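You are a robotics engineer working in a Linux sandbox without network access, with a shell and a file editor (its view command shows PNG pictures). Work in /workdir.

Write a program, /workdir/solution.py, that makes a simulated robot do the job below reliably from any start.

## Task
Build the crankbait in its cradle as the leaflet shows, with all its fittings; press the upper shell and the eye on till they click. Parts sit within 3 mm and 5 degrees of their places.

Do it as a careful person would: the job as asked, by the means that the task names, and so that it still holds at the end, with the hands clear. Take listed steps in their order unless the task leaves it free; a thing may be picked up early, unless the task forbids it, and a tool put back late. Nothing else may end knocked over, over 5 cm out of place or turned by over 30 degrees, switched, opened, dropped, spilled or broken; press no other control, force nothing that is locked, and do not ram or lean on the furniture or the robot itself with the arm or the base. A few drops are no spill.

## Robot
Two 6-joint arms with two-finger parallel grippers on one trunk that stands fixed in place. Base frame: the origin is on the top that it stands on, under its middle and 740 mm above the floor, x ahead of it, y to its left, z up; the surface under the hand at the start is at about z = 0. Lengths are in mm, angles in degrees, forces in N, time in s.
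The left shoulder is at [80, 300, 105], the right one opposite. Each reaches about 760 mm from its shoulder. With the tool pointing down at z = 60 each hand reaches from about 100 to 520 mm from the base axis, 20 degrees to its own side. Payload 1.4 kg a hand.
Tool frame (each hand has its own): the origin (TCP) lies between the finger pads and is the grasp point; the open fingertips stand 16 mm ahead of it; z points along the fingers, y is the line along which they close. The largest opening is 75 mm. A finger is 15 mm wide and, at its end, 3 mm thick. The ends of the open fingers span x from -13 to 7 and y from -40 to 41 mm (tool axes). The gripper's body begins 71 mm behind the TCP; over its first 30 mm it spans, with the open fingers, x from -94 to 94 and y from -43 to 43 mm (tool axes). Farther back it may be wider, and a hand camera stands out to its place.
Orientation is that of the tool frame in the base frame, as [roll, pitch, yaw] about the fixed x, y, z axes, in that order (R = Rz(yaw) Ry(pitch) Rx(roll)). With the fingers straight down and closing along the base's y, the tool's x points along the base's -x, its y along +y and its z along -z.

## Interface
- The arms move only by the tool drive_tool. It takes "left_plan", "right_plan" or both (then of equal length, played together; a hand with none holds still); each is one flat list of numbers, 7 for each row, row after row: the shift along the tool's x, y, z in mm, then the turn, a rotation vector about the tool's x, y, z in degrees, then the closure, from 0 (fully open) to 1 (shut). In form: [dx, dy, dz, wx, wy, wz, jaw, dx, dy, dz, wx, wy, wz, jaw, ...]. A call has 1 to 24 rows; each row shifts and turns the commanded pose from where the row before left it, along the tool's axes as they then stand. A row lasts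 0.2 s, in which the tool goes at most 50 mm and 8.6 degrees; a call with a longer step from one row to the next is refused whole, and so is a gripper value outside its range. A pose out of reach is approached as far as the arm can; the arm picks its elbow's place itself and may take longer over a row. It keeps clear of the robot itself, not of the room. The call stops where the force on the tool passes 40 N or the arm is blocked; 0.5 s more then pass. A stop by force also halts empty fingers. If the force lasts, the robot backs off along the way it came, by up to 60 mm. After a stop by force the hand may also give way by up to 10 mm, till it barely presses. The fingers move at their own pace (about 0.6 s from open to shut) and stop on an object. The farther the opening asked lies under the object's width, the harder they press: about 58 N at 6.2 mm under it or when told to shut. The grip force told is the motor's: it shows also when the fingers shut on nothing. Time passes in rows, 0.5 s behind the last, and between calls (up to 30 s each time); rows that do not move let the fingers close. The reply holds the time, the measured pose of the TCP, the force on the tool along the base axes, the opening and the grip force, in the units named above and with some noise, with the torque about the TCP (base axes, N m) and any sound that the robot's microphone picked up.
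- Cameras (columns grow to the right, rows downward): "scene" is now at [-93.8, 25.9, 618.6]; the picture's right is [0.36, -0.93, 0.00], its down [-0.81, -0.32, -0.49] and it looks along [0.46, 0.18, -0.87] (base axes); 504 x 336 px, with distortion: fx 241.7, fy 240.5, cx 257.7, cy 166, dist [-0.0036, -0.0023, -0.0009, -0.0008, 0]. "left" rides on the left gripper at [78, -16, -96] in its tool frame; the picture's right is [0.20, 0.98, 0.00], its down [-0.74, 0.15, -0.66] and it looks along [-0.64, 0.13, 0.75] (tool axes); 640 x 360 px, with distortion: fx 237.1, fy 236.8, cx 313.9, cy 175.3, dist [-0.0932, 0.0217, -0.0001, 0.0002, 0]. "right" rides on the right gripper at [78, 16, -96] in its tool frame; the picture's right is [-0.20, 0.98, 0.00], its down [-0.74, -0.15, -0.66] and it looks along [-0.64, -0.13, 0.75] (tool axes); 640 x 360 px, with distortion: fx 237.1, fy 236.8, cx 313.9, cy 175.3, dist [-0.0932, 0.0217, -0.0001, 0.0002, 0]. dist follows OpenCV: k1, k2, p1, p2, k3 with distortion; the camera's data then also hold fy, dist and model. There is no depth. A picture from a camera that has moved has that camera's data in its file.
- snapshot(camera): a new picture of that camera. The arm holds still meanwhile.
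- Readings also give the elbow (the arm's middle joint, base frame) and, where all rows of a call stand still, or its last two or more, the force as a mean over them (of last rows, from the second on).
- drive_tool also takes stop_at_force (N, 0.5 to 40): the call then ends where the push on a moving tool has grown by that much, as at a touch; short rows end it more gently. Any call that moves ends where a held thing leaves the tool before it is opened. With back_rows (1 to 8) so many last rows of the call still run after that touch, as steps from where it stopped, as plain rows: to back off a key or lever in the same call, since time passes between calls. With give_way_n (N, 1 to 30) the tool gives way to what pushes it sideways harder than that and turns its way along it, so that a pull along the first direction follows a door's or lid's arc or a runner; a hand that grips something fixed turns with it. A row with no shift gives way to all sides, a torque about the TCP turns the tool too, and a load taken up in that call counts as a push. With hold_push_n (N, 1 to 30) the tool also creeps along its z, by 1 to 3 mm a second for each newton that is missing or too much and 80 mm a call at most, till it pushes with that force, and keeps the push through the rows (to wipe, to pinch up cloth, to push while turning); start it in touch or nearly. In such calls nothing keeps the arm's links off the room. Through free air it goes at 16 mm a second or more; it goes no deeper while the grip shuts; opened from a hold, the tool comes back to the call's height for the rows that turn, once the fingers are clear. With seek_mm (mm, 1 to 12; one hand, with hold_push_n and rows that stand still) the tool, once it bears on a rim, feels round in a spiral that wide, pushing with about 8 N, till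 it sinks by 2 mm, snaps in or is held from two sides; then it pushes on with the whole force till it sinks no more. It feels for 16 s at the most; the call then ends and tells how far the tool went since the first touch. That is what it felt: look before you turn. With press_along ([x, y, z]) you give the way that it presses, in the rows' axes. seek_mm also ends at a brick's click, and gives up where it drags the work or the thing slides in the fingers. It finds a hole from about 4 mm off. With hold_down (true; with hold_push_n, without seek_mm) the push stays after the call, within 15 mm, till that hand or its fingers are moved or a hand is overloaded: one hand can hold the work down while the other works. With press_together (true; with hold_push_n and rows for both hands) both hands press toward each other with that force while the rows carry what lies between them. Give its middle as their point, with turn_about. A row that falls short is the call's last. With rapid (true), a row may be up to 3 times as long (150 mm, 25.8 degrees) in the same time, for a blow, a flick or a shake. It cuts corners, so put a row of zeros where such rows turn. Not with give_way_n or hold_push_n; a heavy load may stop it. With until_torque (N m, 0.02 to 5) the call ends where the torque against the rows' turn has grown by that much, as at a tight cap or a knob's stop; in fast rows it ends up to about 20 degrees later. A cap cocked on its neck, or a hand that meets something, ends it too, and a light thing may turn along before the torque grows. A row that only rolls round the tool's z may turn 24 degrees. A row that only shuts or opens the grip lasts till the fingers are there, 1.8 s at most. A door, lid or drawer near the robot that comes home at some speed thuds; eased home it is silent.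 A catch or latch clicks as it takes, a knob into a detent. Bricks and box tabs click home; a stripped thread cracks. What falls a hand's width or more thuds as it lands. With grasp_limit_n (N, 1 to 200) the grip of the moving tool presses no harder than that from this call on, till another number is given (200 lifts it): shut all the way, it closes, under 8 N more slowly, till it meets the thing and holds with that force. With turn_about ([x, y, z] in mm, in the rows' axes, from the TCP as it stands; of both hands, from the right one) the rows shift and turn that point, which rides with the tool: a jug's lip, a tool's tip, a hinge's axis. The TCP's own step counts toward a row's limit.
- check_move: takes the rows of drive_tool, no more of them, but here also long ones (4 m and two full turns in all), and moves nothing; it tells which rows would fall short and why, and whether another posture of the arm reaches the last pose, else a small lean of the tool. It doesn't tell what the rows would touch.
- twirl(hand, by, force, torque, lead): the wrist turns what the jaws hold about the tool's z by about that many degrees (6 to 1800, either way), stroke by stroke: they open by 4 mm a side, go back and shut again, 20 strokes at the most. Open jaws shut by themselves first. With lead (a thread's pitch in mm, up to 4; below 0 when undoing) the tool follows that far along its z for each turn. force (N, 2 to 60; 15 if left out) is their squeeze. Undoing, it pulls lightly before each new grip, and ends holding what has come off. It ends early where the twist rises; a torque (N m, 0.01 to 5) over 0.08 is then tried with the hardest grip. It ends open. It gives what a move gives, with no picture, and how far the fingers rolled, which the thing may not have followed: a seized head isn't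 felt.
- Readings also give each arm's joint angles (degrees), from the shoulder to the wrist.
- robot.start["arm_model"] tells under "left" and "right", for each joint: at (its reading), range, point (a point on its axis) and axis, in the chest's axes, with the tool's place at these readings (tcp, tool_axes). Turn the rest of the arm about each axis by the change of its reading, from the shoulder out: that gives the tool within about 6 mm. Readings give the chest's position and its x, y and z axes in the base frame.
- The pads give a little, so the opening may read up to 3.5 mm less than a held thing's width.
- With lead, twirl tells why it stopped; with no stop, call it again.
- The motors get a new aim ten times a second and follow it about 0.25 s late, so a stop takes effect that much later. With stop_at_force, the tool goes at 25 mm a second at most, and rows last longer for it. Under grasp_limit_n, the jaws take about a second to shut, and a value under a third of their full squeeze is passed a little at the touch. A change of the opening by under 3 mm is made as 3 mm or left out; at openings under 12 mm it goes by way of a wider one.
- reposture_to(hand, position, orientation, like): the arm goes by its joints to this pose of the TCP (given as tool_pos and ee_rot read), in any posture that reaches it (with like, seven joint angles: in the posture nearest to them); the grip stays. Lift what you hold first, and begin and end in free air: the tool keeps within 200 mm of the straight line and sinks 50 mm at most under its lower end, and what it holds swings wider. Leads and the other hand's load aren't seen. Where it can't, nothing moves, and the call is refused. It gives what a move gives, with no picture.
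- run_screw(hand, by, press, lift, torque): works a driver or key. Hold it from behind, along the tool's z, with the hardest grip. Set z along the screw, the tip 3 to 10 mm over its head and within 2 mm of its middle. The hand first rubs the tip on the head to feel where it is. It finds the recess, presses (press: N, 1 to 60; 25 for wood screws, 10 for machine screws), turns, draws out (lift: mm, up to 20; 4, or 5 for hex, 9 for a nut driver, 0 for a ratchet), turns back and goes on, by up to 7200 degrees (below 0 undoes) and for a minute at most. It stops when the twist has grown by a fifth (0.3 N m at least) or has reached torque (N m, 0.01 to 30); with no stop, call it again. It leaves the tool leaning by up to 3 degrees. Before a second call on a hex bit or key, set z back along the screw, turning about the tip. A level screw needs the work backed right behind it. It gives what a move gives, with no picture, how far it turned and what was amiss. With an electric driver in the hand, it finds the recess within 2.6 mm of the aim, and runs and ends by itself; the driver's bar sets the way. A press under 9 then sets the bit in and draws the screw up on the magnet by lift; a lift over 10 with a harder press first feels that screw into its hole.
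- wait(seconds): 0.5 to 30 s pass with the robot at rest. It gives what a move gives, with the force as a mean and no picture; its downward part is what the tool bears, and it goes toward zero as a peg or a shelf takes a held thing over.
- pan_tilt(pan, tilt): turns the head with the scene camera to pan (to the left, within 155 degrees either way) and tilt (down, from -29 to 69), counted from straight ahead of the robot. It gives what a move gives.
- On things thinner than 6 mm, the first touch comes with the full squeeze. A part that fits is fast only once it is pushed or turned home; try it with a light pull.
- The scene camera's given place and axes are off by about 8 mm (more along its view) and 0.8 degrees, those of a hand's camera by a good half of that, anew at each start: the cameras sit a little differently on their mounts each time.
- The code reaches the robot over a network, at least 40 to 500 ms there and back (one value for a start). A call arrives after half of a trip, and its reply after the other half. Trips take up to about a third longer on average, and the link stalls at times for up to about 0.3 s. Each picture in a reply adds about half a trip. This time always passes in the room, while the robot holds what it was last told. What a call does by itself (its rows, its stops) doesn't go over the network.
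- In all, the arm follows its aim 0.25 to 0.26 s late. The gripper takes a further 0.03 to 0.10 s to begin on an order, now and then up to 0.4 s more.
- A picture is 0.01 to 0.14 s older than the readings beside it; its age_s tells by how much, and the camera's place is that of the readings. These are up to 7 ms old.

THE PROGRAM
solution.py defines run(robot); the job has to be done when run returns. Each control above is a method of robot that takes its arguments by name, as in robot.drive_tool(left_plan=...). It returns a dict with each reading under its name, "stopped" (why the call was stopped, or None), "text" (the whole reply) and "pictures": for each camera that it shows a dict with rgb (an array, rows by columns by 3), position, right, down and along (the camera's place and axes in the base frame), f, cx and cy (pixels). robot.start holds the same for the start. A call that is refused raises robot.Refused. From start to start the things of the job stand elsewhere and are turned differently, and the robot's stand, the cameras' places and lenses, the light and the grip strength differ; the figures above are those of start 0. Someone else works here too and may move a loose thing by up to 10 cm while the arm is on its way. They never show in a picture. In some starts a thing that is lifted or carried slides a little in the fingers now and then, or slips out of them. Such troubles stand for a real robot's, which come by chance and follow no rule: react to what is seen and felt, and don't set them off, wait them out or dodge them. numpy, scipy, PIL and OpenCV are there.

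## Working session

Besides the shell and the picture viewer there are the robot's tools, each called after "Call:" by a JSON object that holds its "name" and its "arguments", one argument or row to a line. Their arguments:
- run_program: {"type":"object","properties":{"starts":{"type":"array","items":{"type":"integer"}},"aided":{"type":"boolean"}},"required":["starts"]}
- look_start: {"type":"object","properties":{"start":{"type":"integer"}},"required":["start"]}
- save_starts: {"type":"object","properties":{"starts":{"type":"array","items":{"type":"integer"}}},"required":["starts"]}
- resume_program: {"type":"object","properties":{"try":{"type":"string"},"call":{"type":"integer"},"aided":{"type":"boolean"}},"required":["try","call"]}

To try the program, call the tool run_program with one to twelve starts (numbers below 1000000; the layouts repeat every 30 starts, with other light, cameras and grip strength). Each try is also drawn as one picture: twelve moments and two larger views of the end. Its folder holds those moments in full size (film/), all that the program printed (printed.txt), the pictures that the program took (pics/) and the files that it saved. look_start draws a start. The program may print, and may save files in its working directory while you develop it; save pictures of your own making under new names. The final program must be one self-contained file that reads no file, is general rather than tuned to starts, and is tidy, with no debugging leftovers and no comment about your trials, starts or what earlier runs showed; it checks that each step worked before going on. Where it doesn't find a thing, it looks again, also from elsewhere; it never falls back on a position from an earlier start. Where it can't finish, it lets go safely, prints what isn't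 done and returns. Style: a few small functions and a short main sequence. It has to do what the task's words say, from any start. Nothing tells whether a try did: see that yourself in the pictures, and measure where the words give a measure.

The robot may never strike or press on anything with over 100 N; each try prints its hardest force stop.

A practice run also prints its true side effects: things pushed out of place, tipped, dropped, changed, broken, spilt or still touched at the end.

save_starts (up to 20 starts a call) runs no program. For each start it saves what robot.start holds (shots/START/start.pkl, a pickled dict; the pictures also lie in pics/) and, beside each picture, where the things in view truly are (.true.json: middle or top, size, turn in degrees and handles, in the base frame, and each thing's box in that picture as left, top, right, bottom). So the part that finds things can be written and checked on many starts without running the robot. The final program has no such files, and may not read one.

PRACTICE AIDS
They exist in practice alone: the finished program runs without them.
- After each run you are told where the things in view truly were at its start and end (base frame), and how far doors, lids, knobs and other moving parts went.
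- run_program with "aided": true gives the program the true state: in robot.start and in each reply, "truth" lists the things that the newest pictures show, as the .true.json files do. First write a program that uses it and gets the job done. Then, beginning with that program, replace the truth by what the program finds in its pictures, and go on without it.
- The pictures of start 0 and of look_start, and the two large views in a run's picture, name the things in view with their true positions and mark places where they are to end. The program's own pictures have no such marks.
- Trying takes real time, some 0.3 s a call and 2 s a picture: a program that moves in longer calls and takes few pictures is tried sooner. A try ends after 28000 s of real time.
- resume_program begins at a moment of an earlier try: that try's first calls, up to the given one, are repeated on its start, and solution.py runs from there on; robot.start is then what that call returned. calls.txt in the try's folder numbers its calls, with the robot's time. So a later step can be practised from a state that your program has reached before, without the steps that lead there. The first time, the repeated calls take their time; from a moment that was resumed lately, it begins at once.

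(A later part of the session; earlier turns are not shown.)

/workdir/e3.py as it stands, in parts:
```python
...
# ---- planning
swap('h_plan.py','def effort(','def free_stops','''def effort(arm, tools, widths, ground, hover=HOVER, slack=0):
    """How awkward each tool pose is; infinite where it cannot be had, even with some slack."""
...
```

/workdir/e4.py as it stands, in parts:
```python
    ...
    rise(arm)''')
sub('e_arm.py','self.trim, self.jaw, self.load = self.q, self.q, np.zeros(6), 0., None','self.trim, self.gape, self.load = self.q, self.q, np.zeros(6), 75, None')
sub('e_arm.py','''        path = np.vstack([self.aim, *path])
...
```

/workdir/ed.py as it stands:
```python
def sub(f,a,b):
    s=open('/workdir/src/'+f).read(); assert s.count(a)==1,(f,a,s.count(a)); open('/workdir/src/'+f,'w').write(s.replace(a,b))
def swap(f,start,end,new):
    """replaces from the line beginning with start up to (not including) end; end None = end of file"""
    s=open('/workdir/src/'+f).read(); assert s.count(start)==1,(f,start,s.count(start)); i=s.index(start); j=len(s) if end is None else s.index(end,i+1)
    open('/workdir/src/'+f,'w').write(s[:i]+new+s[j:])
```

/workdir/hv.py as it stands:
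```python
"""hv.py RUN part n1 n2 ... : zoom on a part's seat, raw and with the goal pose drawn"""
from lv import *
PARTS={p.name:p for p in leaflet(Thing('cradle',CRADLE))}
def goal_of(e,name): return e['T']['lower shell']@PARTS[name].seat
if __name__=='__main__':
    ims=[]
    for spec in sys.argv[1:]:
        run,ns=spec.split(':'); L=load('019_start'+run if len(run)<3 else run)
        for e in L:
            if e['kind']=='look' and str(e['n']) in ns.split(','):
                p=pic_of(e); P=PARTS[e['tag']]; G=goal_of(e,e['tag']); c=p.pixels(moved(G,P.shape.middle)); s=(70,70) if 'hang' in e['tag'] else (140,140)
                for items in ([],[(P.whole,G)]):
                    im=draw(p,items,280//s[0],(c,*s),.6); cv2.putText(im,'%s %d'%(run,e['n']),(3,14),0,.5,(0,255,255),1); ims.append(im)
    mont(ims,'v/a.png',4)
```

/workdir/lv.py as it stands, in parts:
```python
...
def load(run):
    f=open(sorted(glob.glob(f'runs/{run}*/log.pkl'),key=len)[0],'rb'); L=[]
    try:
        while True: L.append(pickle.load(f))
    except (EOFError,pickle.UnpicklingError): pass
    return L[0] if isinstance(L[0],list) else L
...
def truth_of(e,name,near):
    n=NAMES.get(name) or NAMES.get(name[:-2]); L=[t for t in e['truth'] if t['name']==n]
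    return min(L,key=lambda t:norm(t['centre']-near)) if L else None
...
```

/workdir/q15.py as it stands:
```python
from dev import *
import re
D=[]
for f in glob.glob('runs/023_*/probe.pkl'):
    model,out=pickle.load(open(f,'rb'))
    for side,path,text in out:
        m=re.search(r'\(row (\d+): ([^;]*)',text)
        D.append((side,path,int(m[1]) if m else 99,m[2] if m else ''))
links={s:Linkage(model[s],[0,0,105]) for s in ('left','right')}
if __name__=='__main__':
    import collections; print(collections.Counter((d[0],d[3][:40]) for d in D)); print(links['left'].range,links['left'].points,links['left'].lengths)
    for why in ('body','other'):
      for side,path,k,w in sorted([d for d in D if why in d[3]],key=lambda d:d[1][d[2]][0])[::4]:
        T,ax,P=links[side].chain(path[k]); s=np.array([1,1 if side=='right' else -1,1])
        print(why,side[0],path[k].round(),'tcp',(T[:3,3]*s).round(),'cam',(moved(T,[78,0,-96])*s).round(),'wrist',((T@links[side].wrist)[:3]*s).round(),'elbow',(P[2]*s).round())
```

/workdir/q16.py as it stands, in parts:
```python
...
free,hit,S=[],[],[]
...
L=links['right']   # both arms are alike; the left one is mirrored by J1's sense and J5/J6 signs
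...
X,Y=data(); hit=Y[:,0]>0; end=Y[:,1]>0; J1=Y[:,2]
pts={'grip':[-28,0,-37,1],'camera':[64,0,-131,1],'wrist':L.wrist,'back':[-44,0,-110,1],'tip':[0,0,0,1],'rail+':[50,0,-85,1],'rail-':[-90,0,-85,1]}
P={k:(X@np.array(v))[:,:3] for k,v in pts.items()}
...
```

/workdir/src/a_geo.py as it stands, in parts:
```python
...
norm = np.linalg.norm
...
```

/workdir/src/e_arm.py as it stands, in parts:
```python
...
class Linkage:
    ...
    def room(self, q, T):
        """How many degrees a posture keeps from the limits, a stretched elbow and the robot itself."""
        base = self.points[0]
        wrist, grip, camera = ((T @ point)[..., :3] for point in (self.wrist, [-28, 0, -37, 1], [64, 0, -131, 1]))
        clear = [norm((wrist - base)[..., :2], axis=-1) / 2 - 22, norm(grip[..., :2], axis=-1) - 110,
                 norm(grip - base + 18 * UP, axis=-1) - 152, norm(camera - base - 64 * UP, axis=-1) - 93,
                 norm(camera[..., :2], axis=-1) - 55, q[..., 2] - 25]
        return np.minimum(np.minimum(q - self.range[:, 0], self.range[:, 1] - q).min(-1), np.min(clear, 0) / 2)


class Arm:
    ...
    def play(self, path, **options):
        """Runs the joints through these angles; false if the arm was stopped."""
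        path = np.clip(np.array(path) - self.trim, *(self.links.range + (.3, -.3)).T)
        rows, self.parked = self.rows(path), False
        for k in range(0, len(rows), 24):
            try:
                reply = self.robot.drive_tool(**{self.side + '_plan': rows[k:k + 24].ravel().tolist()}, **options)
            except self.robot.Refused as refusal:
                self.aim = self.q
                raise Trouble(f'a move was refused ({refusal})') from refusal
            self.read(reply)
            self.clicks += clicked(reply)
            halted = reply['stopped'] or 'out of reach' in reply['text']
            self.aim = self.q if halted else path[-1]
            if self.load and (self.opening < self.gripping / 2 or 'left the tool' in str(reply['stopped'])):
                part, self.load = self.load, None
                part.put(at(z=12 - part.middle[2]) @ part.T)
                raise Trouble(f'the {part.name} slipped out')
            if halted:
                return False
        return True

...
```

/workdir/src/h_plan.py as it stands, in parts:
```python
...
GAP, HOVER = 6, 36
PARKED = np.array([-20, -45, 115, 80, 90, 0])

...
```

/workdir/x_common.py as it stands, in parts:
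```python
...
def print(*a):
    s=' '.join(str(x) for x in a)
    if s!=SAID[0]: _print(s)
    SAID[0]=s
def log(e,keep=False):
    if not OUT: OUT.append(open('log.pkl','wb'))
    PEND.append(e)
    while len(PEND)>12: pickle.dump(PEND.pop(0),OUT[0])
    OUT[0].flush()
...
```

```bash
cd /workdir && cat > q18.py <<'EOF'
from q16 import *
from scipy.optimize import minimize
use=hit|end|(np.arange(len(X))%3==0); X,hit,end=X[use],hit[use],end[use]
def terms(v):
    out=[]
    for (pt,kind),p in zip(KINDS,v.reshape(-1,3)):
        h=(X@np.array(pts[pt]))[:,:3]
        d={'ball':lambda:norm(h-(p[0],300,p[1]),axis=1),'bar':lambda:norm(h[:,[0,2]]-p[:2],axis=1),'mast':lambda:norm(h[:,:2]-(p[0],0),axis=1),'col':lambda:norm(h[:,:2]-(p[0],300),axis=1),'mid':lambda:norm(h-(p[0],0,p[1]),axis=1)}[kind]()
        out.append(d-p[2])
    return np.array(out)
def loss(v,s):
    c=-s*np.log(np.exp(-np.clip(terms(v),-200,200)/s).sum(0)); return (np.logaddexp(0,np.where(hit,c,-c)/s)*np.where(hit,6,1)).sum()+((v-v0)**2).sum()/40**2
print(L.wrist)
for KINDS,v0 in [([('grip','ball'),('wrist','col'),('back','bar'),('camera','mast')],[[20,60,170],[18,0,159],[-20,60,130],[0,0,60]]),
   ([('grip','ball'),('wrist','col'),('back','bar'),('camera','mast'),('grip','mid')],[[20,60,170],[18,0,159],[-20,60,120],[0,0,60],[-20,30,147]]),
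   ([('grip','ball'),('wrist','col'),('wrist','bar'),('camera','mast'),('grip','bar')],[[20,60,170],[18,0,159],[-20,60,120],[0,0,60],[-20,30,127]]),
   ([('grip','ball'),('back','ball'),('wrist','col'),('wrist','bar'),('camera','mast'),('grip','bar'),('camera','bar')],[[20,60,170],[20,100,170],[18,0,159],[-20,60,120],[0,0,60],[-20,30,127],[0,30,60]])]:
    v=v0=np.array(v0,float).ravel()
    for s in (8,4): v=minimize(loss,v,args=(s,),method='BFGS',options=dict(maxiter=300)).x
    c=terms(v).min(0); print([(k,p.round().tolist()) for k,p in zip(KINDS,v.reshape(-1,3))])
    print([(m,int((c[hit]>m).sum()),int((c[~hit&end]<m).sum())) for m in (-5,0,5,10,20,30)],np.bincount(terms(v).argmin(0)[hit]))
EOF
python3 q18.py | head -70; cat p2.py
```

```text
[ -44.      0.01 -166.3     1.  ]
[(('grip', 'ball'), [17.0, 57.0, 172.0]), (('wrist', 'col'), [35.0, 0.0, 150.0]), (('back', 'bar'), [63.0, 121.0, 42.0]), (('camera', 'mast'), [-11.0, 0.0, 64.0])]
[(-5, 50, 96), (0, 31, 136), (5, 20, 194), (10, 17, 261), (20, 10, 425), (30, 6, 575)] [80 59 73  6]
[(('grip', 'ball'), [21.0, 58.0, 169.0]), (('wrist', 'col'), [32.0, 0.0, 152.0]), (('back', 'bar'), [-55.0, 81.0, 146.0]), (('camera', 'mast'), [-10.0, 0.0, 65.0]), (('grip', 'mid'), [-55.0, -8.0, 195.0])]
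[(-5, 52, 87), (0, 30, 150), (5, 20, 220), (10, 17, 288), (20, 10, 478), (30, 7, 641)] [80 58 56  7 17]
[(('grip', 'ball'), [31.0, 67.0, 159.0]), (('wrist', 'col'), [32.0, 0.0, 151.0]), (('wrist', 'bar'), [44.0, 185.0, 34.0]), (('camera', 'mast'), [-10.0, 0.0, 59.0]), (('grip', 'bar'), [58.0, -25.0, 103.0])]
[(-5, 57, 106), (0, 32, 154), (5, 21, 213), (10, 14, 287), (20, 7, 474), (30, 6, 664)] [74 59 50  4 31]
[(('grip', 'ball'), [35.0, 69.0, 156.0]), (('back', 'ball'), [18.0, 38.0, 193.0]), (('wrist', 'col'), [29.0, 0.0, 147.0]), (('wrist', 'bar'), [-124.0, 130.0, 174.0]), (('camera', 'mast'), [-15.0, 0.0, 66.0]), (('grip', 'bar'), [106.0, 53.0, 19.0]), (('camera', 'bar'), [64.0, 82.0, 20.0])]
[(-5, 55, 84), (0, 29, 139), (5, 13, 224), (10, 7, 313), (20, 2, 505), (30, 1, 706)] [80 18 36 40  6 23 15]
from dev import *
import time
class FakeRobot:
    def __init__(s,st): s.start=pickle.load(open(f'shots/{st}/start.pkl','rb'))
exec(open('x_truth.py').read())
def bench_of(st):
    b=Bench(FakeRobot(st)); set_truth(b,[t for v in layout(st).values() for t in v]); return b
def lean_of(T): return np.degrees(np.arcsin(T[2,0]*-1))
if __name__=='__main__':
  for st in [int(a) for a in sys.argv[1:]] or STARTS:
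    b=bench_of(st); line='%2d'%st; t=time.time()
    for p in b.parts:
        if p.offset is None: line+=' %s:?'%p.name[:1]
        else:
          txt=''
          for k in range(3):
            try: arm,g,s,e,seat=route(b,p)
            except Trouble: txt+='XXX'; break
            txt+='%s%d/%d'%(arm.side[0].upper(),lean_of(s@g.T),lean_of(e@g.T))
            if seat: break
            txt+='>(%d,%d)'%tuple(e[:2,3]); p.put(at(*e[:2,3],-p.foot,yaw_of(e)))
          line+=' %s:%s'%(p.name[:2],txt)
        p.put(p.goal,p.host)
    print(line,'%.0fs'%(time.time()-t),flush=True)
```

```bash
cd /workdir && cat > q19.py <<'EOF'
from q16 import *
g,w,c=P['grip'],P['wrist'],P['camera']
for r1,r2,j,r3,r4 in [(175,155,90,0,55),(175,155,90,100,62),(178,158,88,105,62),(178,158,86,105,62),(182,160,85,108,64)]:
    C=np.array([norm(g-(20,300,60),axis=1)-r1,norm(w[:,:2]-(30,300),axis=1)-r2,2*(j-J1),norm(g[:,[0,2]]-(58,-25),axis=1)-r3,norm(c[:,:2],axis=1)-r4]); m=C.min(0)
    print((r1,r2,j,r3,r4),[(k,int((m[hit]>k).sum()),int((m[~hit&end]<k).sum())) for k in (0,5,10,20)],np.bincount(C.argmin(0)[hit]),np.bincount(C.argmin(0)[~hit&end&(m<5)]))
for k in np.nonzero(hit&(m>5))[0]: print(J1[k].round(),X[k][:3,3].round(),g[k].round(),w[k].round(),c[k].round())
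EOF
python3 q19.py | head -40
```

```text
(175, 155, 90, 0, 55) [(0, 34, 172), (5, 26, 249), (10, 18, 344), (20, 12, 591)] [83 57 74  0  4] [ 50  25 160   0  14]
(175, 155, 90, 100, 62) [(0, 26, 215), (5, 19, 296), (10, 13, 405), (20, 10, 673)] [82 57 57 16  6] [ 50  24 148  42  32]
(178, 158, 88, 105, 62) [(0, 20, 265), (5, 15, 370), (10, 10, 500), (20, 5, 804)] [82 57 55 19  5] [ 57  25 192  67  29]
(178, 158, 86, 105, 62) [(0, 19, 309), (5, 13, 427), (10, 10, 577), (20, 4, 921)] [81 57 64 13  3] [ 56  25 257  63  26]
(182, 160, 85, 108, 64) [(0, 17, 364), (5, 11, 498), (10, 10, 640), (20, 4, 1024)] [85 54 62 14  3] [ 69  28 298  76  27]
77.0 [147. 177.  50.] [166. 164.  91.] [166. 165. 221.] [ 82. 224. 172.]
64.0 [113. -84.  28.] [115. -87.  74.] [ 128. -159.  182.] [ 136. -216.   84.]
70.0 [111. -46.  53.] [112. -56.  98.] [ 117. -145.  193.] [ 117. -187.   87.]
70.0 [153. -61.  47.] [149. -70.  92.] [ 116. -148.  191.] [  98. -191.   87.]
72.0 [ 168. -114.   61.] [ 160. -122.  106.] [  96. -188.  198.] [  71. -218.   91.]
79.0 [ 174. -122.   51.] [ 164. -124.   96.] [  86. -162.  193.] [  53. -194.   89.]
78.0 [133. -79.  60.] [128. -88. 105.] [  88. -168.  200.] [  73. -207.   94.]
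78.0 [128. -61.  33.] [126. -64.  79.] [  97. -131.  187.] [  76. -185.   89.]
65.0 [ 172. -115.   54.] [ 166. -123.   99.] [ 110. -191.  195.] [  85. -226.   91.]
80.0 [156. -98.  56.] [ 148. -105.  102.] [  84. -166.  197.] [  53. -195.   92.]
80.0 [213. 124.  26.] [210. 127.  73.] [145. 159. 180.] [ 89. 175.  83.]
```

```bash
cd /workdir && cat > q19.py <<'EOF'
from q16 import *
g,w,c=P['grip'],P['wrist'],P['camera']; f=lambda p:np.c_[p[:,0],abs(p[:,1]),p[:,2]]
for r1,r2,j,r3,r4,r5,z5 in [(175,155,90,100,62,100,100),(175,155,90,100,62,110,90),(175,155,90,100,62,120,80),(175,155,90,100,62,130,60),(175,155,90,0,62,130,60),(175,155,88,0,62,125,60)]:
    C=np.array([norm(g-(20,300,60),axis=1)-r1,norm(w[:,:2]-(30,300),axis=1)-r2,2*(j-J1),norm(g[:,[0,2]]-(58,-25),axis=1)-r3,norm(c[:,:2],axis=1)-r4,norm(f(c)-(60,300,z5),axis=1)-r5]); m=C.min(0)
    print((r1,r2,j,r3,r4,r5,z5),[(k,int((m[hit]>k).sum()),int((m[~hit&end]<k).sum())) for k in (0,5,10,20)],np.bincount(C.argmin(0)[hit]),np.bincount(C.argmin(0)[~hit&end&(m<5)]))
for k in np.nonzero(hit&(m>5))[0]: print(J1[k].round(),X[k][:3,3].round(),g[k].round(),w[k].round(),c[k].round())
EOF
python3 q19.py | head -40
```

```text
(175, 155, 90, 100, 62, 100, 100) [(0, 23, 217), (5, 16, 297), (10, 7, 409), (20, 2, 681)] [82 57 46 14  6 13] [ 50  23 148  42  32   2]
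(175, 155, 90, 100, 62, 110, 90) [(0, 21, 219), (5, 11, 300), (10, 3, 412), (20, 0, 686)] [82 57 45 13  6 15] [ 49  22 147  42  32   8]
(175, 155, 90, 100, 62, 120, 80) [(0, 16, 223), (5, 8, 307), (10, 1, 422), (20, 0, 695)] [82 57 45 13  6 15] [ 49  22 147  42  32  15]
(175, 155, 90, 100, 62, 130, 60) [(0, 14, 228), (5, 7, 313), (10, 1, 426), (20, 0, 701)] [82 56 45 13  6 16] [ 49  19 147  41  32  25]
(175, 155, 90, 0, 62, 130, 60) [(0, 19, 202), (5, 13, 283), (10, 4, 382), (20, 0, 632)] [83 56 57  0  6 16] [ 49  20 157   0  32  25]
(175, 155, 88, 0, 62, 125, 60) [(0, 17, 237), (5, 7, 323), (10, 3, 440), (20, 0, 720)] [82 57 59  0  5 15] [ 49  21 208   0  29  16]
77.0 [147. 177.  50.] [166. 164.  91.] [166. 165. 221.] [ 82. 224. 172.]
84.0 [  93. -124.   59.] [ 92. -83.  81.] [ 89. -14. 191.] [  93. -126.  205.]
85.0 [154.  80.  54.] [147.  70.  99.] [ 88.  -1. 191.] [ 64. -31.  84.]
83.0 [ 111. -126.   43.] [107. -84.  62.] [ 98.  -9. 168.] [ 107. -121.  188.]
83.0 [ 107. -113.   44.] [105. -69.  60.] [100.  16. 159.] [104. -94. 189.]
82.0 [213. 179.  33.] [206. 178.  79.] [126. 166. 181.] [ 76. 159.  79.]
84.0 [144. -12.  16.] [120.  10.  49.] [ 94.  32. 175.] [178. -41. 155.]
```

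```bash
cd /workdir && cp -r src src_ctx10 && (for k in 0 1 2; do python3 p2.py $(seq $k 3 29 | grep -vx 20) > /tmp/p2_old_$k.txt 2>&1 & done; sleep 20) && python3 - <<'EOF'
from ed import *
swap('e_arm.py',"        base = self.points[0]\n","        return np.minimum(np.minimum(q - self","""        side = np.array([1, np.sign(self.points[0, 1]), 1])
        wrist, grip, camera = ((T @ p)[..., :3] * side for p in (self.wrist, [-28, 0, -37, 1], [64, 0, -131, 1]))
        balls = [(grip, (60, 300, 46), 152), (camera, (60, 300, 75), 128), (grip, (20, -300, 60), 175),
                 (camera, (60, -300, 75), 128), (wrist, (30, -300), 155), (grip, (0, 0), 110), (camera, (0, 0), 62)]
        clear = [norm(point[..., :len(centre)] - centre, axis=-1) - radius for point, centre, radius in balls]
        clear += [norm(wrist[..., :2] - (60, 300), axis=-1) / 2 - 22, q[..., 2] - 25, 2 * (89 - q[..., 0])]
""")
sub('e_arm.py',"""            self.aim = self.q if halted else path[-1]
""","""            self.aim = self.q if halted else path[-1]
            self.snags += [path[-1]] * bool(halted)
""")
sub('h_plan.py',"PARKED = np.array([-20, -45, 115, 80, 90, 0])","PARKED = np.array([-20, -20, 55, 55, 90, 0])")
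EOF
nproc; free -g | head -2; (for k in 0 1 2; do python3 p2.py $(seq $k 3 29 | grep -vx 20) > /tmp/p2_new_$k.txt 2>&1 & done); python3 lv.py 022_start67 0 900 q | head -40
```

```text
2
               total        used        free      shared  buff/cache   available
Mem:               3           0           3           0           0           3
  >> work_in True [ 0.5  0.4 -0. ] q [ 37.   6. 120.  46.  95.  26.]
  >> seated True
  >> work_in True [0.2 0.5 5.3] q [56. 42. 68. 69. 73. 97.]
  >> seated True
  >> work_in True [ 0.5 -0.2  2.3] q [ 74.  43.  66.  70.  98. -96.]
  >> seated True
  >> work_in True [-0.1  0.6  1.2] q [ 71.  44.  65.  69.  98. -98.]
  >> seated True
  >> work_in True [-0.  -0.3  2.9] q [  68.   45.   62.   71.   98. -101.]
  >> seated True
  >> hook_in True [ 0.5  0.6 -0.4] q [ 63.  27.  91.  42.  83. -12.]
  >> seated True
```

```bash
cd /workdir && tr '\n' ' ' < runs/022_start67/printed.txt | cut -c1-900; echo; python3 lv.py 022_start67 0 900 | grep -n "hanger 2" | cut -c1-190 | head -40
```

```text
#54 lower shell; the cradle has been moved; trying again #100 weight 1; #142 weight 2; #186 rattle 1; #227 rattle 2; #274 hanger 1; #301 hanger 2;   #321 (right hand): the held thing left the tool; the hanger 2 slipped out; trying again the fingers missed the hanger 2; trying again no hand can move the hanger 2; trying again no hand camera can look there; trying again Stopped: the hanger 2 would not go in. Not done: hanger 2, lip, fin, upper shell, eye #498 cpu 285 rss ['260'] 

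121:#305 hanger 2 refit<pick<fetch r tip [ 266.4 -108.9   61.3] o22.9 F-0.2 b fit [ 287.9 -117.1   22.3] y-122.0 t0.0 s0.98 n166 true [274, -109, 23] y-122 t0
122:#307 hanger 2 refit<pick<fetch r tip [ 271.6 -106.6   40.7] o22.9 F-0.6 b fit [ 288.  -117.2   22.3] y-122.3 t0.0 s0.99 n166 true [274, -109, 23] y-122 t0
123:#310 hanger 2 pick<fetch<advance r tip [ 271.5 -106.7   22. ] o11.1 F1.0 b 
124:#312 hanger 2 track<pick<fetch r tip [ 273.  -104.7   57.4] o11.1 F-0.6 b fit [ 290.  -114.9   58.1] y-120.3 t0.9 s0.79 n96 true [276, -107, 59] y-121 t1
125:#314 hanger 2 track<hover<insert r tip [288.2  83.2  59.1] o11.1 F0.1 cl fit [291.9 102.4  56.7] y-11.0 t3.5 s0.88 n97 true [284, 95, 58] y-11 t3
126:#316 hanger 2 watch<line_up<hook_in r tip [285.2  90.   35.1] o11.1 F0.3 cl 
127:#318 hanger 2 watch<line_up<hook_in r tip [285.1  90.2  34.4] o11.1 F0.5 cl 
128:#320 hanger 2 watch<line_up<hook_in r tip [285.2  89.4  34.1] o10.7 F-1.0 cl 
129:#325 hanger 2 view<examine<find l tip [311.2 137.2  80. ] o59.6 F-1.2 c fit [289.8 109.   21.5] y-7.7 t2.8 s0.97 n166 true [282, 102, 22] y-8 t0
130:#327 hanger 2 view<examine<find l tip [278.2 109.6  93.6] o59.6 F-0.3 bl fit [289.8 109.5  20.4] y-7.5 t1.0 s0.90 n166 true [282, 102, 22] y-8 t0
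131:#330 hanger 2 refit<pick<fetch l tip [293.2  90.1  68.1] o24.4 F0.9 c fit [290.2 108.5  24. ] y-7.8 t0.0 s0.91 n166 true [282, 102, 22] y-8 t0
132:#333 hanger 2 refit<pick<fetch l tip [289.5  86.9  45.9] o24.4 F-0.1 cl fit [290.2 108.6  24. ] y-8.2 t0.0 s0.82 n166 true [282, 102, 22] y-8 t0
133:#341 hanger 2 view<examine<find l tip [301.4 120.2  92.7] o11.8 F0.5 cl fit [407.  149.   11.2] y-6.6 t5.0 s0.32 n166 true [282, 99, 20] y-7 t43
134:#343 hanger 2 view<examine<find l tip [297.3  90.7  73.7] o11.8 F0.3 cbl fit [404.  152.7   8.5] y-93.9 t0.7 s0.25 n166 true [282, 99, 20] y-7 t43
135:#345 hanger 2 view<survey<take_stock l tip [305.4 -20.7 129.7] o11.8 F-1.7 bl 
136:#347 hanger 2 view<survey<take_stock l tip [365.7 370.8 170.1] o11.8 F-0.2  
137:#349 hanger 2 view<survey<take_stock l tip [435.1  70.4 129.5] o11.8 F-0.7 cbl 
138:#351 hanger 2 view<survey<take_stock l tip [436.5 508.8 168.3] o11.8 F-2.3  
139:#353 hanger 2 view<survey<take_stock l tip [166.5 545.  171.1] o11.8 F1.7  
140:#355 hanger 2 view<survey<take_stock l tip [395.7 225.9 121.6] o11.8 F-0.3  
141:#358 hanger 2 view<survey<take_stock l tip [168.9  29.4 167.4] o11.8 F1.1 cbl 
142:#361 hanger 2 view<survey<take_stock r tip [ 393.4 -370.1  158.6] o0.0 F0.1  
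143:#363 hanger 2 view<survey<take_stock r tip [162.9 -47.3 134. ] o0.0 F0.4 cb 
144:#365 hanger 2 view<survey<take_stock r tip [ 336.7 -390.6  102. ] o0.0 F-1.7 b fit [ 202.1 -241.9   -2.9] y-107.7 t0.6 s0.00 n166 true [239, 104, 22] y-8 t0
145:#367 hanger 2 view<survey<take_stock r tip [ 365.7 -267.5  157.4] o0.0 F1.3 b 
146:#369 hanger 2 view<survey<take_stock r tip [ 184.5 -397.6  103.3] o0.0 F0.7  
147:#371 hanger 2 view<survey<take_stock r tip [ 205.5 -375.2  176. ] o0.0 F-1.1  
148:#374 hanger 2 view<examine<find l tip [198.4 206.4  74.2] o11.8 F1.3 l fit [264.2  88.1   1.2] y-9.7 t6.9 s0.22 n166 true [282, 99, 20] y-7 t43
149:#376 hanger 2 view<examine<find l tip [246.3  78.   69.9] o11.8 F-0.1 cl fit [323.3  57.3   2.3] y172.0 t1.2 s0.29 n166 true [282, 99, 20] y-7 t43
150:#378 hanger 2 view<examine<find l tip [277.4  79.8  87.8] o11.8 F-1.4 cbl fit [391.9  55.6   9.1] y-168.5 t44.7 s0.86 n166 true [282, 99, 20] y-7 t43
151:#380 hanger 2 view<examine<find l tip [396.3 123.   79.4] o11.8 F-0.1 cbl fit [ 94.4 239.   -8.6] y-3.0 t30.0 s0.00 n166 true [239, 104, 22] y-8 t0
152:#382 hanger 2 view<examine<find l tip [384.7  46.4  77.2] o11.8 F-1.9 cbl fit [159.9  91.3  12.9] y73.0 t5.8 s0.33 n166 true [239, 104, 22] y-8 t0
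153:#384 hanger 2 view<examine<find l tip [378.4  55.4  73.8] o11.8 F0.7 cl fit [393.5  59.5   2.8] y-152.2 t78.9 s0.52 n61 true [282, 99, 20] y-7 t43
154:#387 hanger 2 view<examine<find l tip [394.9  78.3  79.8] o11.8 F0.6 cl fit [393.4  63.8   4.5] y-88.2 t91.4 s1.00 n67 true [282, 99, 20] y-7 t43
155:#389 hanger 2 view<examine<find l tip [406.2  67.8  52.7] o11.8 F-0.6 cb fit [395.2  70.1   0.3] y-87.6 t91.4 s0.38 n61 true [282, 99, 20] y-7 t43
156:#392 hanger 2 view<examine<find l tip [383.6  56.8  64.8] o11.8 F-0.2 cbl fit [395.3  53.7   4.1] y-122.2 t0.6 s0.38 n166 true [282, 99, 20] y-7 t43
157:#394 hanger 2 view<examine<find l tip [415.4  -1.9  66. ] o11.8 F-2.8 cb fit [399.   65.8  -1.7] y-166.4 t66.9 s0.96 n62 true [282, 99, 20] y-7 t43
158:#396 hanger 2 view<examine<find l tip [391.2  60.5  65.8] o11.8 F-1.0 cbl fit [392.9  66.6  -4.3] y-67.1 t95.3 s1.00 n59 true [282, 99, 20] y-7 t43
159:#398 hanger 2 view<examine<find l tip [381.5  80.7  65.2] o11.8 F0.3 cbl fit [ 417.7 -120.8   18.6] y-29.7 t5.3 s0.50 n166 true [282, 99, 20] y-7 t43
160:#400 hanger 2 view<survey<take_stock l tip [351.1  16.9 131.5] o11.8 F-0.4 cbl 
```

```bash
cd /workdir && python3 lv.py 022_start67 312 343 cv | cut -c1-170 | grep -v "hanger 2 view"
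```

```text
#312 hanger 2 track<pick<fetch r tip [ 273.  -104.7   57.4] o11.1 F-0.6 b fit [ 290.  -114.9   58.1] y-120.3 t0.9 s0.79 n96 true [276, -107, 59] y-121 t1
     #313 drive_tool right 16 t 705.0 [279.5, 76.7, 74.3] F [-1.3, -2.7, 0.1] open 11.1 38.1 
#314 hanger 2 track<hover<insert r tip [288.2  83.2  59.1] o11.1 F0.1 cl fit [291.9 102.4  56.7] y-11.0 t3.5 s0.88 n97 true [284, 95, 58] y-11 t3
     #315 drive_tool right 14 t 709.7 [279.3, 84.0, 52.3] F [-0.5, 0.9, 0.3] open 11.1 38.2 
#316 hanger 2 watch<line_up<hook_in r tip [285.2  90.   35.1] o11.1 F0.3 cl 
     #317 drive_tool right 12 t 713.4 [279.2, 84.3, 52.0] F [1.2, 1.7, 0.5] open 11.1 38.3 
#318 hanger 2 watch<line_up<hook_in r tip [285.1  90.2  34.4] o11.1 F0.5 cl 
     #319 drive_tool right 12 t 717.3 [279.1, 83.4, 51.3] F [-1.4, -0.6, -1.0] open 10.7 38.2 
#320 hanger 2 watch<line_up<hook_in r tip [285.2  89.4  34.1] o10.7 F-1.0 cl 
     #321 drive_tool right 24 t 721.0 [286.3, 90.8, 45.4] F [-0.1, 0.2, -0.6] open 0.0 29.8 stopped in row 9 (right hand): the held thing left the tool; the commanded pos
     #322 drive_tool right 7 t 723.1 [288.4, 90.4, 83.2] F [-3.4, -5.4, -1.4] open 0.0 30.0 
     #323 drive_tool right 16 t 727.8 [182.7, -342.1, 206.3] F [0.3, 1.9, 1.1] open 0.0 29.4 
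     #324 drive_tool left 9 t 730.6 [307.4, 144.0, 99.5] F [-3.4, 1.1, -1.2] open 59.6 0.0 
     #326 drive_tool left 10 t 735.9 [268.4, 119.9, 106.1] F [0.6, -0.8, -0.3] open 59.6 0.0 
     #328 drive_tool left 1 t 739.1 [268.5, 120.4, 106.0] F [1.0, -0.7, 0.3] open 24.4 0.1 
     #329 drive_tool left 14 t 742.8 [289.3, 100.1, 83.2] F [-0.7, -0.3, 0.9] open 24.4 0.1 
#330 hanger 2 refit<pick<fetch l tip [293.2  90.1  68.1] o24.4 F0.9 c fit [290.2 108.5  24. ] y-7.8 t0.0 s0.91 n166 true [282, 102, 22] y-8 t0
     #331 drive_tool left 14 t 747.9 [288.2, 100.7, 59.3] F [-2.3, 0.5, -0.9] open 24.4 0.1 
     #332 drive_tool left 12 t 751.0 [285.7, 96.7, 61.0] F [0.9, -0.6, -0.1] open 24.4 0.1 
#333 hanger 2 refit<pick<fetch l tip [289.5  86.9  45.9] o24.4 F-0.1 cl fit [290.2 108.6  24. ] y-8.2 t0.0 s0.82 n166 true [282, 102, 22] y-8 t0
     #334 drive_tool left 6 t 754.0 [282.8, 95.1, 42.1] F [1.3, -0.4, -0.2] open 24.4 0.1 
     #335 drive_tool left 3 t 755.4 [283.4, 96.3, 40.5] F [-1.6, -0.8, 0.1] open 24.4 0.1 
     #336 drive_tool left 1 t 756.9 [283.4, 96.2, 40.6] F [-0.3, 0.1, 0.9] open 0.0 7.0 
     #337 drive_tool left 2 t 758.0 [283.7, 96.6, 40.5] F [-1.8, -0.3, -1.1] open 0.0 6.9 
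     #338 drive_tool left 7 t 760.2 [285.9, 97.9, 77.1] F [-1.4, 0.0, 0.1] open 11.8 0.0 
     #339 drive_tool left 7 t 762.3 [287.7, 98.2, 112.5] F [0.6, -0.1, 1.1] open 11.8 0.1 
     #340 drive_tool left 4 t 764.3 [297.5, 128.8, 110.9] F [0.0, 0.2, 0.5] open 11.8 0.1 
     #342 drive_tool left 19 t 772.0 [290.9, 104.0, 86.3] F [1.6, -0.7, 0.3] open 11.8 0.1 
```

View /workdir/v/a.png

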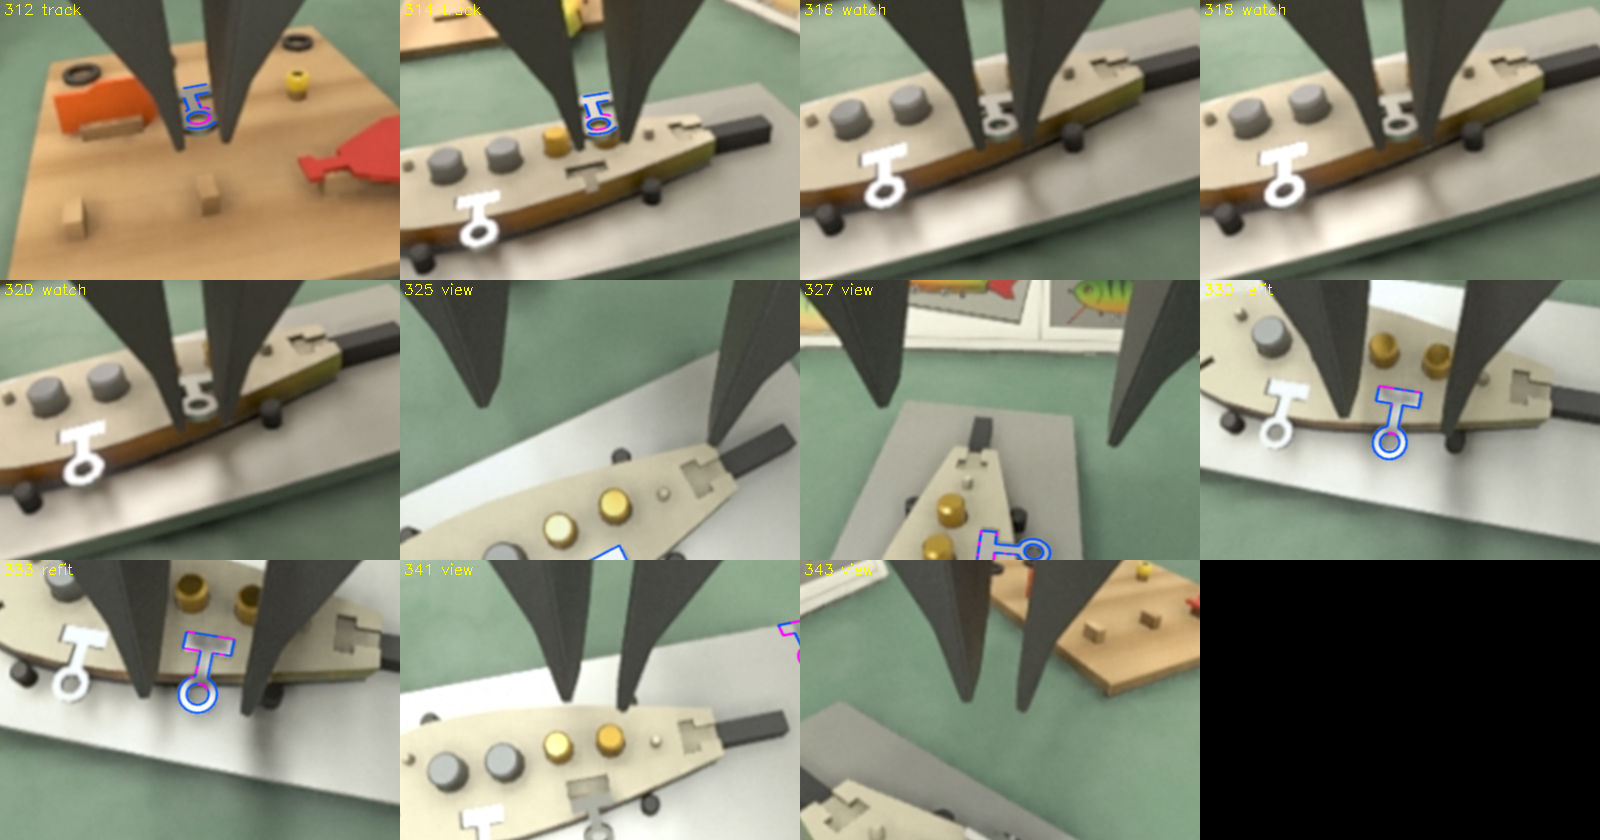

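```bash
cd /workdir && cat > q20.py <<'EOF'
from lv import *
for d in sorted(glob.glob('runs/01[6-9]_start*')+glob.glob('runs/02[0-2]_start*')):
  if not os.path.exists(d+'/log.pkl'): continue
  f=open(d+'/log.pkl','rb'); L=[]
  try:
    while True:
        e=pickle.load(f)
        for e in (e if isinstance(e,list) else [e]): e.pop('rgb',None); e.pop('start',None); L.append(e)
  except Exception: pass
  t0=None; picks=0; out=[]
  for i,e in enumerate(L):
    if e['kind']!='drive_tool': continue
    r=e['r']; side='left' if 'left_plan' in e['kw'] else 'right'; jaw=e['kw'][side+'_plan'][-1]; o=r[side+'_opening']
    if jaw>.99 and e['kw'].get('grasp_limit_n') and o>1: t0=(r['clock'],o,side); picks+=1
    elif t0 and t0[2]==side and jaw<.99: t0=None
    elif t0 and t0[2]==side and (o<t0[1]/2 or 'left the tool' in str(r['stopped'])):
        p=np.array(r[side+'_tool_pos']); tr=None
        for e2 in L[i:]:
            if e2['kind']=='look' and e2.get('truth'):
                tr=truth_of(e2,e['tag'],p)
                if tr and norm(tr['centre'][:2]-p[:2])<90: break
        out.append('   #%d %s %s dt %.0f at %s %s -> %s'%(e['n'],e['tag'],e.get('where'),r['clock']-t0[0],p.round(),'LT' if 'left the' in str(r['stopped']) else '',tr and (tr['centre'].round().tolist(),'t%d'%tr['tilt']))); t0=None
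  print(d[5:],picks,*out,sep='\n' if out else ' ',end='\n' if out else '; ')
EOF
python3 q20.py | head -70
```

```text
Traceback (most recent call last):
  File "/workdir/q20.py", line 22, in <module>
    out.append('   #%d %s %s dt %.0f at %s %s -> %s'%(e['n'],e['tag'],e.get('where'),r['clock']-t0[0],p.round(),'LT' if 'left the' in str(r['stopped']) else '',tr and (tr['centre'].round().tolist(),'t%d'%tr['tilt']))); t0=None
                                                                                                                                                                        ^^^^^^^^^^^^^^^^^^
AttributeError: 'list' object has no attribute 'round'. Did you mean: 'count'?
```

```bash
cd /workdir && sed -i "s/tr\['centre'\].round().tolist()/np.round(tr['centre']).tolist()/; s/norm(tr\['centre'\]\[:2\]-p\[:2\])/norm(np.array(tr['centre'])[:2]-p[:2])/" q20.py && python3 q20.py | head -70
```

```text
016_start3
16
   #641 hanger 1 None dt 4 at [331. -87.  53.] LT -> ([321.0, -64.0, 22.0], 't13')
016_start9 11; 017_start0 2; 017_start1 3; 017_start10 1; 017_start2 1; 017_start4 4; 017_start5 5; 017_start6 2; 017_start7 12; 018_start10 0; 018_start3 0; 019_start0 14; 019_start1
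10
   #228 lower shell None dt 32 at [182.  10.  54.] LT -> ([189.0, 20.0, 10.0], 't0')
   #266 lower shell None dt 11 at [261. -23.  89.] LT -> ([223.0, 2.0, 17.0], 't9')
019_start13
7
   #251 hanger 1 None dt 30 at [240. 167.  38.] LT -> ([250.0, 173.0, 20.0], 't43')
019_start15
12
   #201 lower shell None dt 12 at [246.  31.  84.] LT -> ([217.0, 18.0, 10.0], 't0')
   #292 lower shell None dt 11 at [301.  64.  88.] LT -> ([271.0, 20.0, 10.0], 't0')
019_start17 8; 019_start2 1; 019_start21
11
   #474 upper shell None dt 8 at [360. 288.  81.] LT -> ([374.0, 355.0, 16.0], 't7')
019_start5 2; 019_start7 9; 020_start9 0; 021_start17 12; 021_start9 10; 022_start1 6; 022_start13 3; 022_start15 14; 022_start21 2; 022_start60 4; 022_start63 2; 022_start65 7; 022_start67
7
   #321 hanger 2 bear<hook_in dt 24 at [286.  91.  45.] LT -> ([282.0, 102.0, 22.0], 't0')
022_start71 11; 022_start72 14; 022_start84 0; 022_start89 15; 
```

```bash
cd /workdir && tr '\n' ' ' < runs/022_start65/printed.txt | cut -c1-700; echo; python3 lv.py 022_start65 0 900 > /tmp/o.txt; n=$(grep -n "hanger 1" /tmp/o.txt | head -1 | cut -d: -f1); tail -n +$n /tmp/o.txt | cut -c1-170 | head -34
```

```text
#69 lower shell; work- #112 weight 1; #149 weight 2; #188 rattle 1; #230 rattle 2; aside #289 hanger 1; hook- seat- the hanger 1 is not where it was; trying again no hand can move the hanger 1; trying again no hand camera can look there; trying again Stopped: the hanger 1 would not go in. Not done: hanger 1, hanger 2, lip, fin, upper shell, eye #460 cpu 263 rss ['312'] 

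#293 hanger 1 refit<pick<fetch r tip [303.4 -46.6  61.8] o24.6 F-1.4 cbl fit [323.2 -45.5  22.3] y-93.6 t0.0 s0.99 n155 true [313, -45, 23] y-93 t0
#295 hanger 1 refit<pick<fetch r tip [299.6 -43.7  41.5] o24.6 F-0.3 cbl fit [323.3 -45.6  22.3] y-93.4 t0.0 s0.96 n166 true [313, -45, 23] y-93 t0
#299 hanger 1 pick<fetch<advance r tip [300.  -44.   22.6] o10.9 F0.0 cbl 
#301 hanger 1 track<pick<fetch r tip [300.8 -43.4  56.1] o10.9 F-0.1 cbl fit [324.2 -44.8  55.8] y-93.8 t0.1 s0.88 n80 true [314, -44, 57] y-94 t1
#304 hanger 1 track<hover<insert r tip [352.8 147.7  63.1] o10.9 F-2.3 cbl fit [329.4 149.5  63. ] y85.3 t1.2 s0.92 n80 true [338, 150, 64] y85 t1
#306 hanger 1 watch<line_up<hook_in r tip [352.2 148.3  31.5] o10.9 F-0.9 cbl 
#308 hanger 1 watch<line_up<hook_in r tip [352.9 149.8  36.8] o10.9 F-1.2 cbl 
#310 hanger 1 watch<line_up<hook_in r tip [355.3 147.4  33.9] o10.9 F-1.2 cbl 
#313 hanger 1 watch<line_up<hook_in r tip [354.4 149.4  31.5] o10.9 F-0.9 cbl 
#315 hanger 1 watch<hook_in<g r tip [347.2 167.8  24.6] o10.9 F2.4 cl 
  >> hook_in False [16.8  6.5  3.1] q [  70.   54.   50.   65.  109. -113.]
#319 hanger 1 track<hover<insert r tip [347.2 156.6  60.6] o10.9 F0.8 cbl fit [323.6 157.9  61.2] y86.8 t2.4 s0.86 n81 true [332, 158, 62] y87 t4
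#321 hanger 1 watch<line_up<hook_in r tip [355.4 148.5  34.9] o10.9 F0.7 cbl 
#324 hanger 1 watch<line_up<hook_in r tip [353.4 148.5  29.6] o10.9 F-1.9 cbl 
#326 hanger 1 watch<hook_in<g r tip [353.7 151.1  22.4] o10.9 F2.5 cl 
  >> hook_in True [ 0.8 -0.9  0.7] q [  69.   53.   53.   64.  113. -113.]
#333 hanger 1 view<seated<g l tip [359.1 154.9  62.2] o21.8 F-1.2 cbl 
#335 hanger 1 view<seated<g l tip [340.4 151.9  90.7] o21.8 F-1.1 cbl fit [329.1 152.7  21.9] y85.9 t5.1 s0.55 n332 true [341, 153, 20] y87 t43
#338 hanger 1 view<seated<g l tip [412.4 152.3  53.1] o21.8 F-1.0 cl fit [328.8 152.2  21.6] y85.8 t5.1 s0.48 n498 true [341, 153, 20] y87 t43
  >> seated False
#340 hanger 1 view<examine<find l tip [358.7 169.4  87.2] o21.8 F0.8  fit [276.7 138.7   6.1] y-91.8 t3.1 s0.34 n144 true [341, 153, 20] y87 t43
#342 hanger 1 view<examine<find l tip [356.3 147.5  63.2] o21.8 F1.4 cbl fit [328.2 152.7  22.2] y84.3 t3.6 s0.59 n166 true [341, 153, 20] y87 t43
#345 hanger 1 refit<pick<fetch l tip [352.2 149.3  60.9] o24.6 F0.5 cbl fit [325.  157.7  19.3] y80.9 t9.1 s0.00 n68 true [341, 153, 20] y87 t43
#348 hanger 1 view<examine<find l tip [364.4 149.6  58.4] o24.6 F-1.7 cbl fit [361.2 298.3  11. ] y3.1 t6.3 s0.37 n166 true [341, 153, 20] y87 t43
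#350 hanger 1 view<examine<find l tip [412.2 151.1  55.5] o24.6 F-0.1 cl fit [278.1 301.   12.1] y89.3 t30.0 s0.93 n166 true [341, 153, 20] y87 t43
#352 hanger 1 view<examine<find l tip [302.3 330.9  74.8] o24.6 F-0.8 c fit [278.5 305.6  16.5] y123.0 t81.2 s1.00 n166 true [341, 153, 20] y87 t43
#354 hanger 1 view<examine<find l tip [295.9 297.7  55.6] o24.6 F1.1 cl fit [281.2 307.1   8.5] y142.4 t81.3 s0.35 n166 true [341, 153, 20] y87 t43
#357 hanger 1 view<examine<find l tip [295.6 280.   70.6] o24.6 F-1.4 cl fit [280.8 306.8   8.4] y-162.2 t94.9 s1.00 n166 true [341, 153, 20] y87 t43
#360 hanger 1 view<examine<find l tip [286.8 314.8  46.9] o24.6 F0.2 c fit [289.9 306.4  10.3] y-171.2 t94.9 s0.31 n60 true [341, 153, 20] y87 t43
#363 hanger 1 view<examine<find l tip [295.5 336.5  73.3] o24.6 F0.5  fit [110.3 277.4   9.7] y-80.9 t8.3 s0.55 n166 true [341, 153, 20] y87 t43
#365 hanger 1 view<examine<find l tip [170.7 201.   56.1] o24.6 F-0.4 cl fit [360.1  62.9   4.6] y-142.0 t31.9 s0.99 n166 true [341, 153, 20] y87 t43
#367 hanger 1 view<examine<find l tip [364.6  83.5  80.7] o24.6 F-2.0 c fit [351.1  61.2   1.4] y175.9 t2.7 s0.43 n166 true [341, 153, 20] y87 t43
#369 hanger 1 view<survey<take_stock l tip [357.9  24.  118.4] o24.6 F-1.4 cb 
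#371 hanger 1 view<survey<take_stock l tip [267.6 454.9 171. ] o24.6 F0.2 cl 
```

```bash
cd /workdir && python3 lv.py 022_start65 301 345 cv | cut -c1-170 | grep -v "hanger 1 "; python3 iv.py 022_start65 301 330 | cut -c1-200 | head -14
```

```text
     #302 drive_tool right 24 t 633.9 [352.0, 138.7, 106.0] F [2.0, 4.0, 1.3] open 10.9 44.2 
     #303 drive_tool right 2 t 635.0 [344.4, 159.8, 86.8] F [-3.0, -6.4, -2.3] open 10.9 43.4 
     #305 drive_tool right 14 t 639.2 [340.9, 162.2, 55.3] F [-1.0, -1.9, -0.9] open 10.9 43.8 
     #307 drive_tool right 12 t 643.1 [341.6, 163.4, 60.1] F [-1.1, -5.1, -1.2] open 10.9 43.0 
     #309 drive_tool right 12 t 646.9 [342.9, 162.0, 57.6] F [-1.3, -2.5, -1.2] open 10.9 43.2 
     #311 drive_tool right 12 t 650.5 [341.4, 162.2, 54.3] F [0.2, -0.5, 0.0] open 10.9 43.6 
     #312 drive_tool right 12 t 653.6 [343.0, 163.3, 55.2] F [-0.9, -2.7, -0.9] open 10.9 43.6 
     #314 drive_tool right 24 t 659.9 [337.8, 180.0, 48.8] F [1.3, 1.2, 2.4] open 10.9 43.7 
  >> hook_in False [16.8  6.5  3.1] q [  70.   54.   50.   65.  109. -113.]
     #316 drive_tool right 2 t 661.6 [338.6, 180.5, 50.6] F [-0.2, 0.7, 0.5] open 10.9 43.7 
     #317 drive_tool right 7 t 663.8 [339.4, 181.5, 93.3] F [2.4, 4.7, 0.7] open 10.9 43.7 
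     #318 drive_tool right 1 t 664.8 [341.0, 167.3, 85.6] F [1.5, 4.2, 0.8] open 10.9 43.6 
     #320 drive_tool right 14 t 669.1 [342.8, 162.9, 59.3] F [0.3, 5.8, 0.7] open 10.9 43.1 
     #322 drive_tool right 12 t 673.1 [341.8, 163.4, 62.7] F [0.4, 3.1, -0.2] open 10.9 43.9 
     #323 drive_tool right 12 t 676.2 [340.1, 163.7, 53.2] F [-0.6, -3.8, -1.9] open 10.9 43.2 
     #325 drive_tool right 24 t 682.5 [342.5, 165.1, 46.1] F [1.9, 1.6, 2.5] open 10.9 43.0 
  >> hook_in True [ 0.8 -0.9  0.7] q [  69.   53.   53.   64.  113. -113.]
     #327 drive_tool right 2 t 684.2 [344.1, 163.7, 47.0] F [1.1, 1.9, 1.2] open 10.9 43.3 
     #328 drive_tool right 1 t 685.2 [344.1, 163.5, 46.5] F [0.6, 1.0, 0.1] open 15.7 4.0 
     #329 drive_tool right 7 t 687.2 [344.3, 161.8, 77.2] F [-0.2, -0.4, 0.3] open 22.7 0.1 
     #330 drive_tool right 24 t 693.1 [221.2, -347.7, 223.9] F [0.9, -1.2, 2.2] open 22.7 0.0 
     #331 drive_tool right 3 t 694.3 [180.3, -346.1, 204.9] F [0.4, -0.4, 3.2] open 22.7 0.1 
     #332 drive_tool left 9 t 696.9 [356.2, 159.0, 77.2] F [-3.6, 1.9, -1.2] open 21.8 0.1 
     #334 drive_tool left 18 t 702.3 [340.5, 157.3, 105.1] F [-0.8, 0.3, -1.1] open 21.8 0.2 
     #336 drive_tool left 24 t 709.1 [383.6, 155.7, 73.9] F [-2.4, 1.3, -0.9] open 21.8 0.0 
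     #337 drive_tool left 3 t 710.3 [410.0, 154.4, 67.2] F [-3.2, 1.3, -1.0] open 21.8 0.0 
  >> seated False
     #339 drive_tool left 3 t 712.9 [357.8, 173.3, 102.0] F [2.2, -0.3, 0.8] open 21.8 0.1 
     #341 drive_tool left 11 t 719.8 [352.9, 152.4, 77.7] F [3.0, -1.3, 1.4] open 21.8 0.1 
     #343 drive_tool left 1 t 722.5 [352.4, 152.2, 77.6] F [2.3, 0.2, 0.3] open 24.6 0.1 
     #344 drive_tool left 2 t 723.7 [349.6, 153.8, 75.8] F [1.1, -0.8, 0.5] open 24.6 0.2 
301 track<pick<fetch r F-0 cbl s0.88 belief [-195.6   12.9   34.7] rot [   0.    0. -179.] | true [-197.   14.   35.] y179 t1
304 track<hover<insert r F-2 cbl s0.92 belief [-1.6  0.1 41.9] rot [ 0. -1. -1.] | true [-2.  0. 42.] y-2 t1
306 watch<line_up<hook_in r F-1 cbl  belief [-1.2  0.8  7.7] rot [-11.   6.   0.] | true [-2.  1.  8.] y-1 t13
308 watch<line_up<hook_in r F-1 cbl  belief [ 0.3  0.3 12.9] rot [-11.   6.  -0.] | true [ 0.  1. 13.] y-2 t13
310 watch<line_up<hook_in r F-1 cbl  belief [-1.9 -2.3 10.1] rot [-11.   6.  -0.] | true [-2. -3. 10.] y-2 t12
313 watch<line_up<hook_in r F-1 cbl  belief [ 0.  -1.4  7.7] rot [-11.   6.   0.] | true [-1. -2.  8.] y-2 t12
315 watch<hook_in<g r F2 cl  belief [17.1  6.5  3.2] rot [-0. -3.  2.] | true [17.  7.  4.] y1 t4
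319 track<hover<insert r F1 cbl s0.86 belief [ 5.9  5.7 39.4] rot [ 0. -1.  1.] | true [ 6.  7. 40.] y0 t4
321 watch<line_up<hook_in r F1 cbl  belief [-1.4 -3.1 10.9] rot [-11.   6.  -0.] | true [-1. -3. 11.] y-2 t11
324 watch<line_up<hook_in r F-2 cbl  belief [-1.6 -1.   5.7] rot [-11.   6.  -0.] | true [-2.  0.  6.] y-1 t11
326 watch<hook_in<g r F2 cl  belief [ 0.7 -0.9  0.8] rot [-1. -0. -0.] | true [ 1. -0.  2.] y0 t9
```

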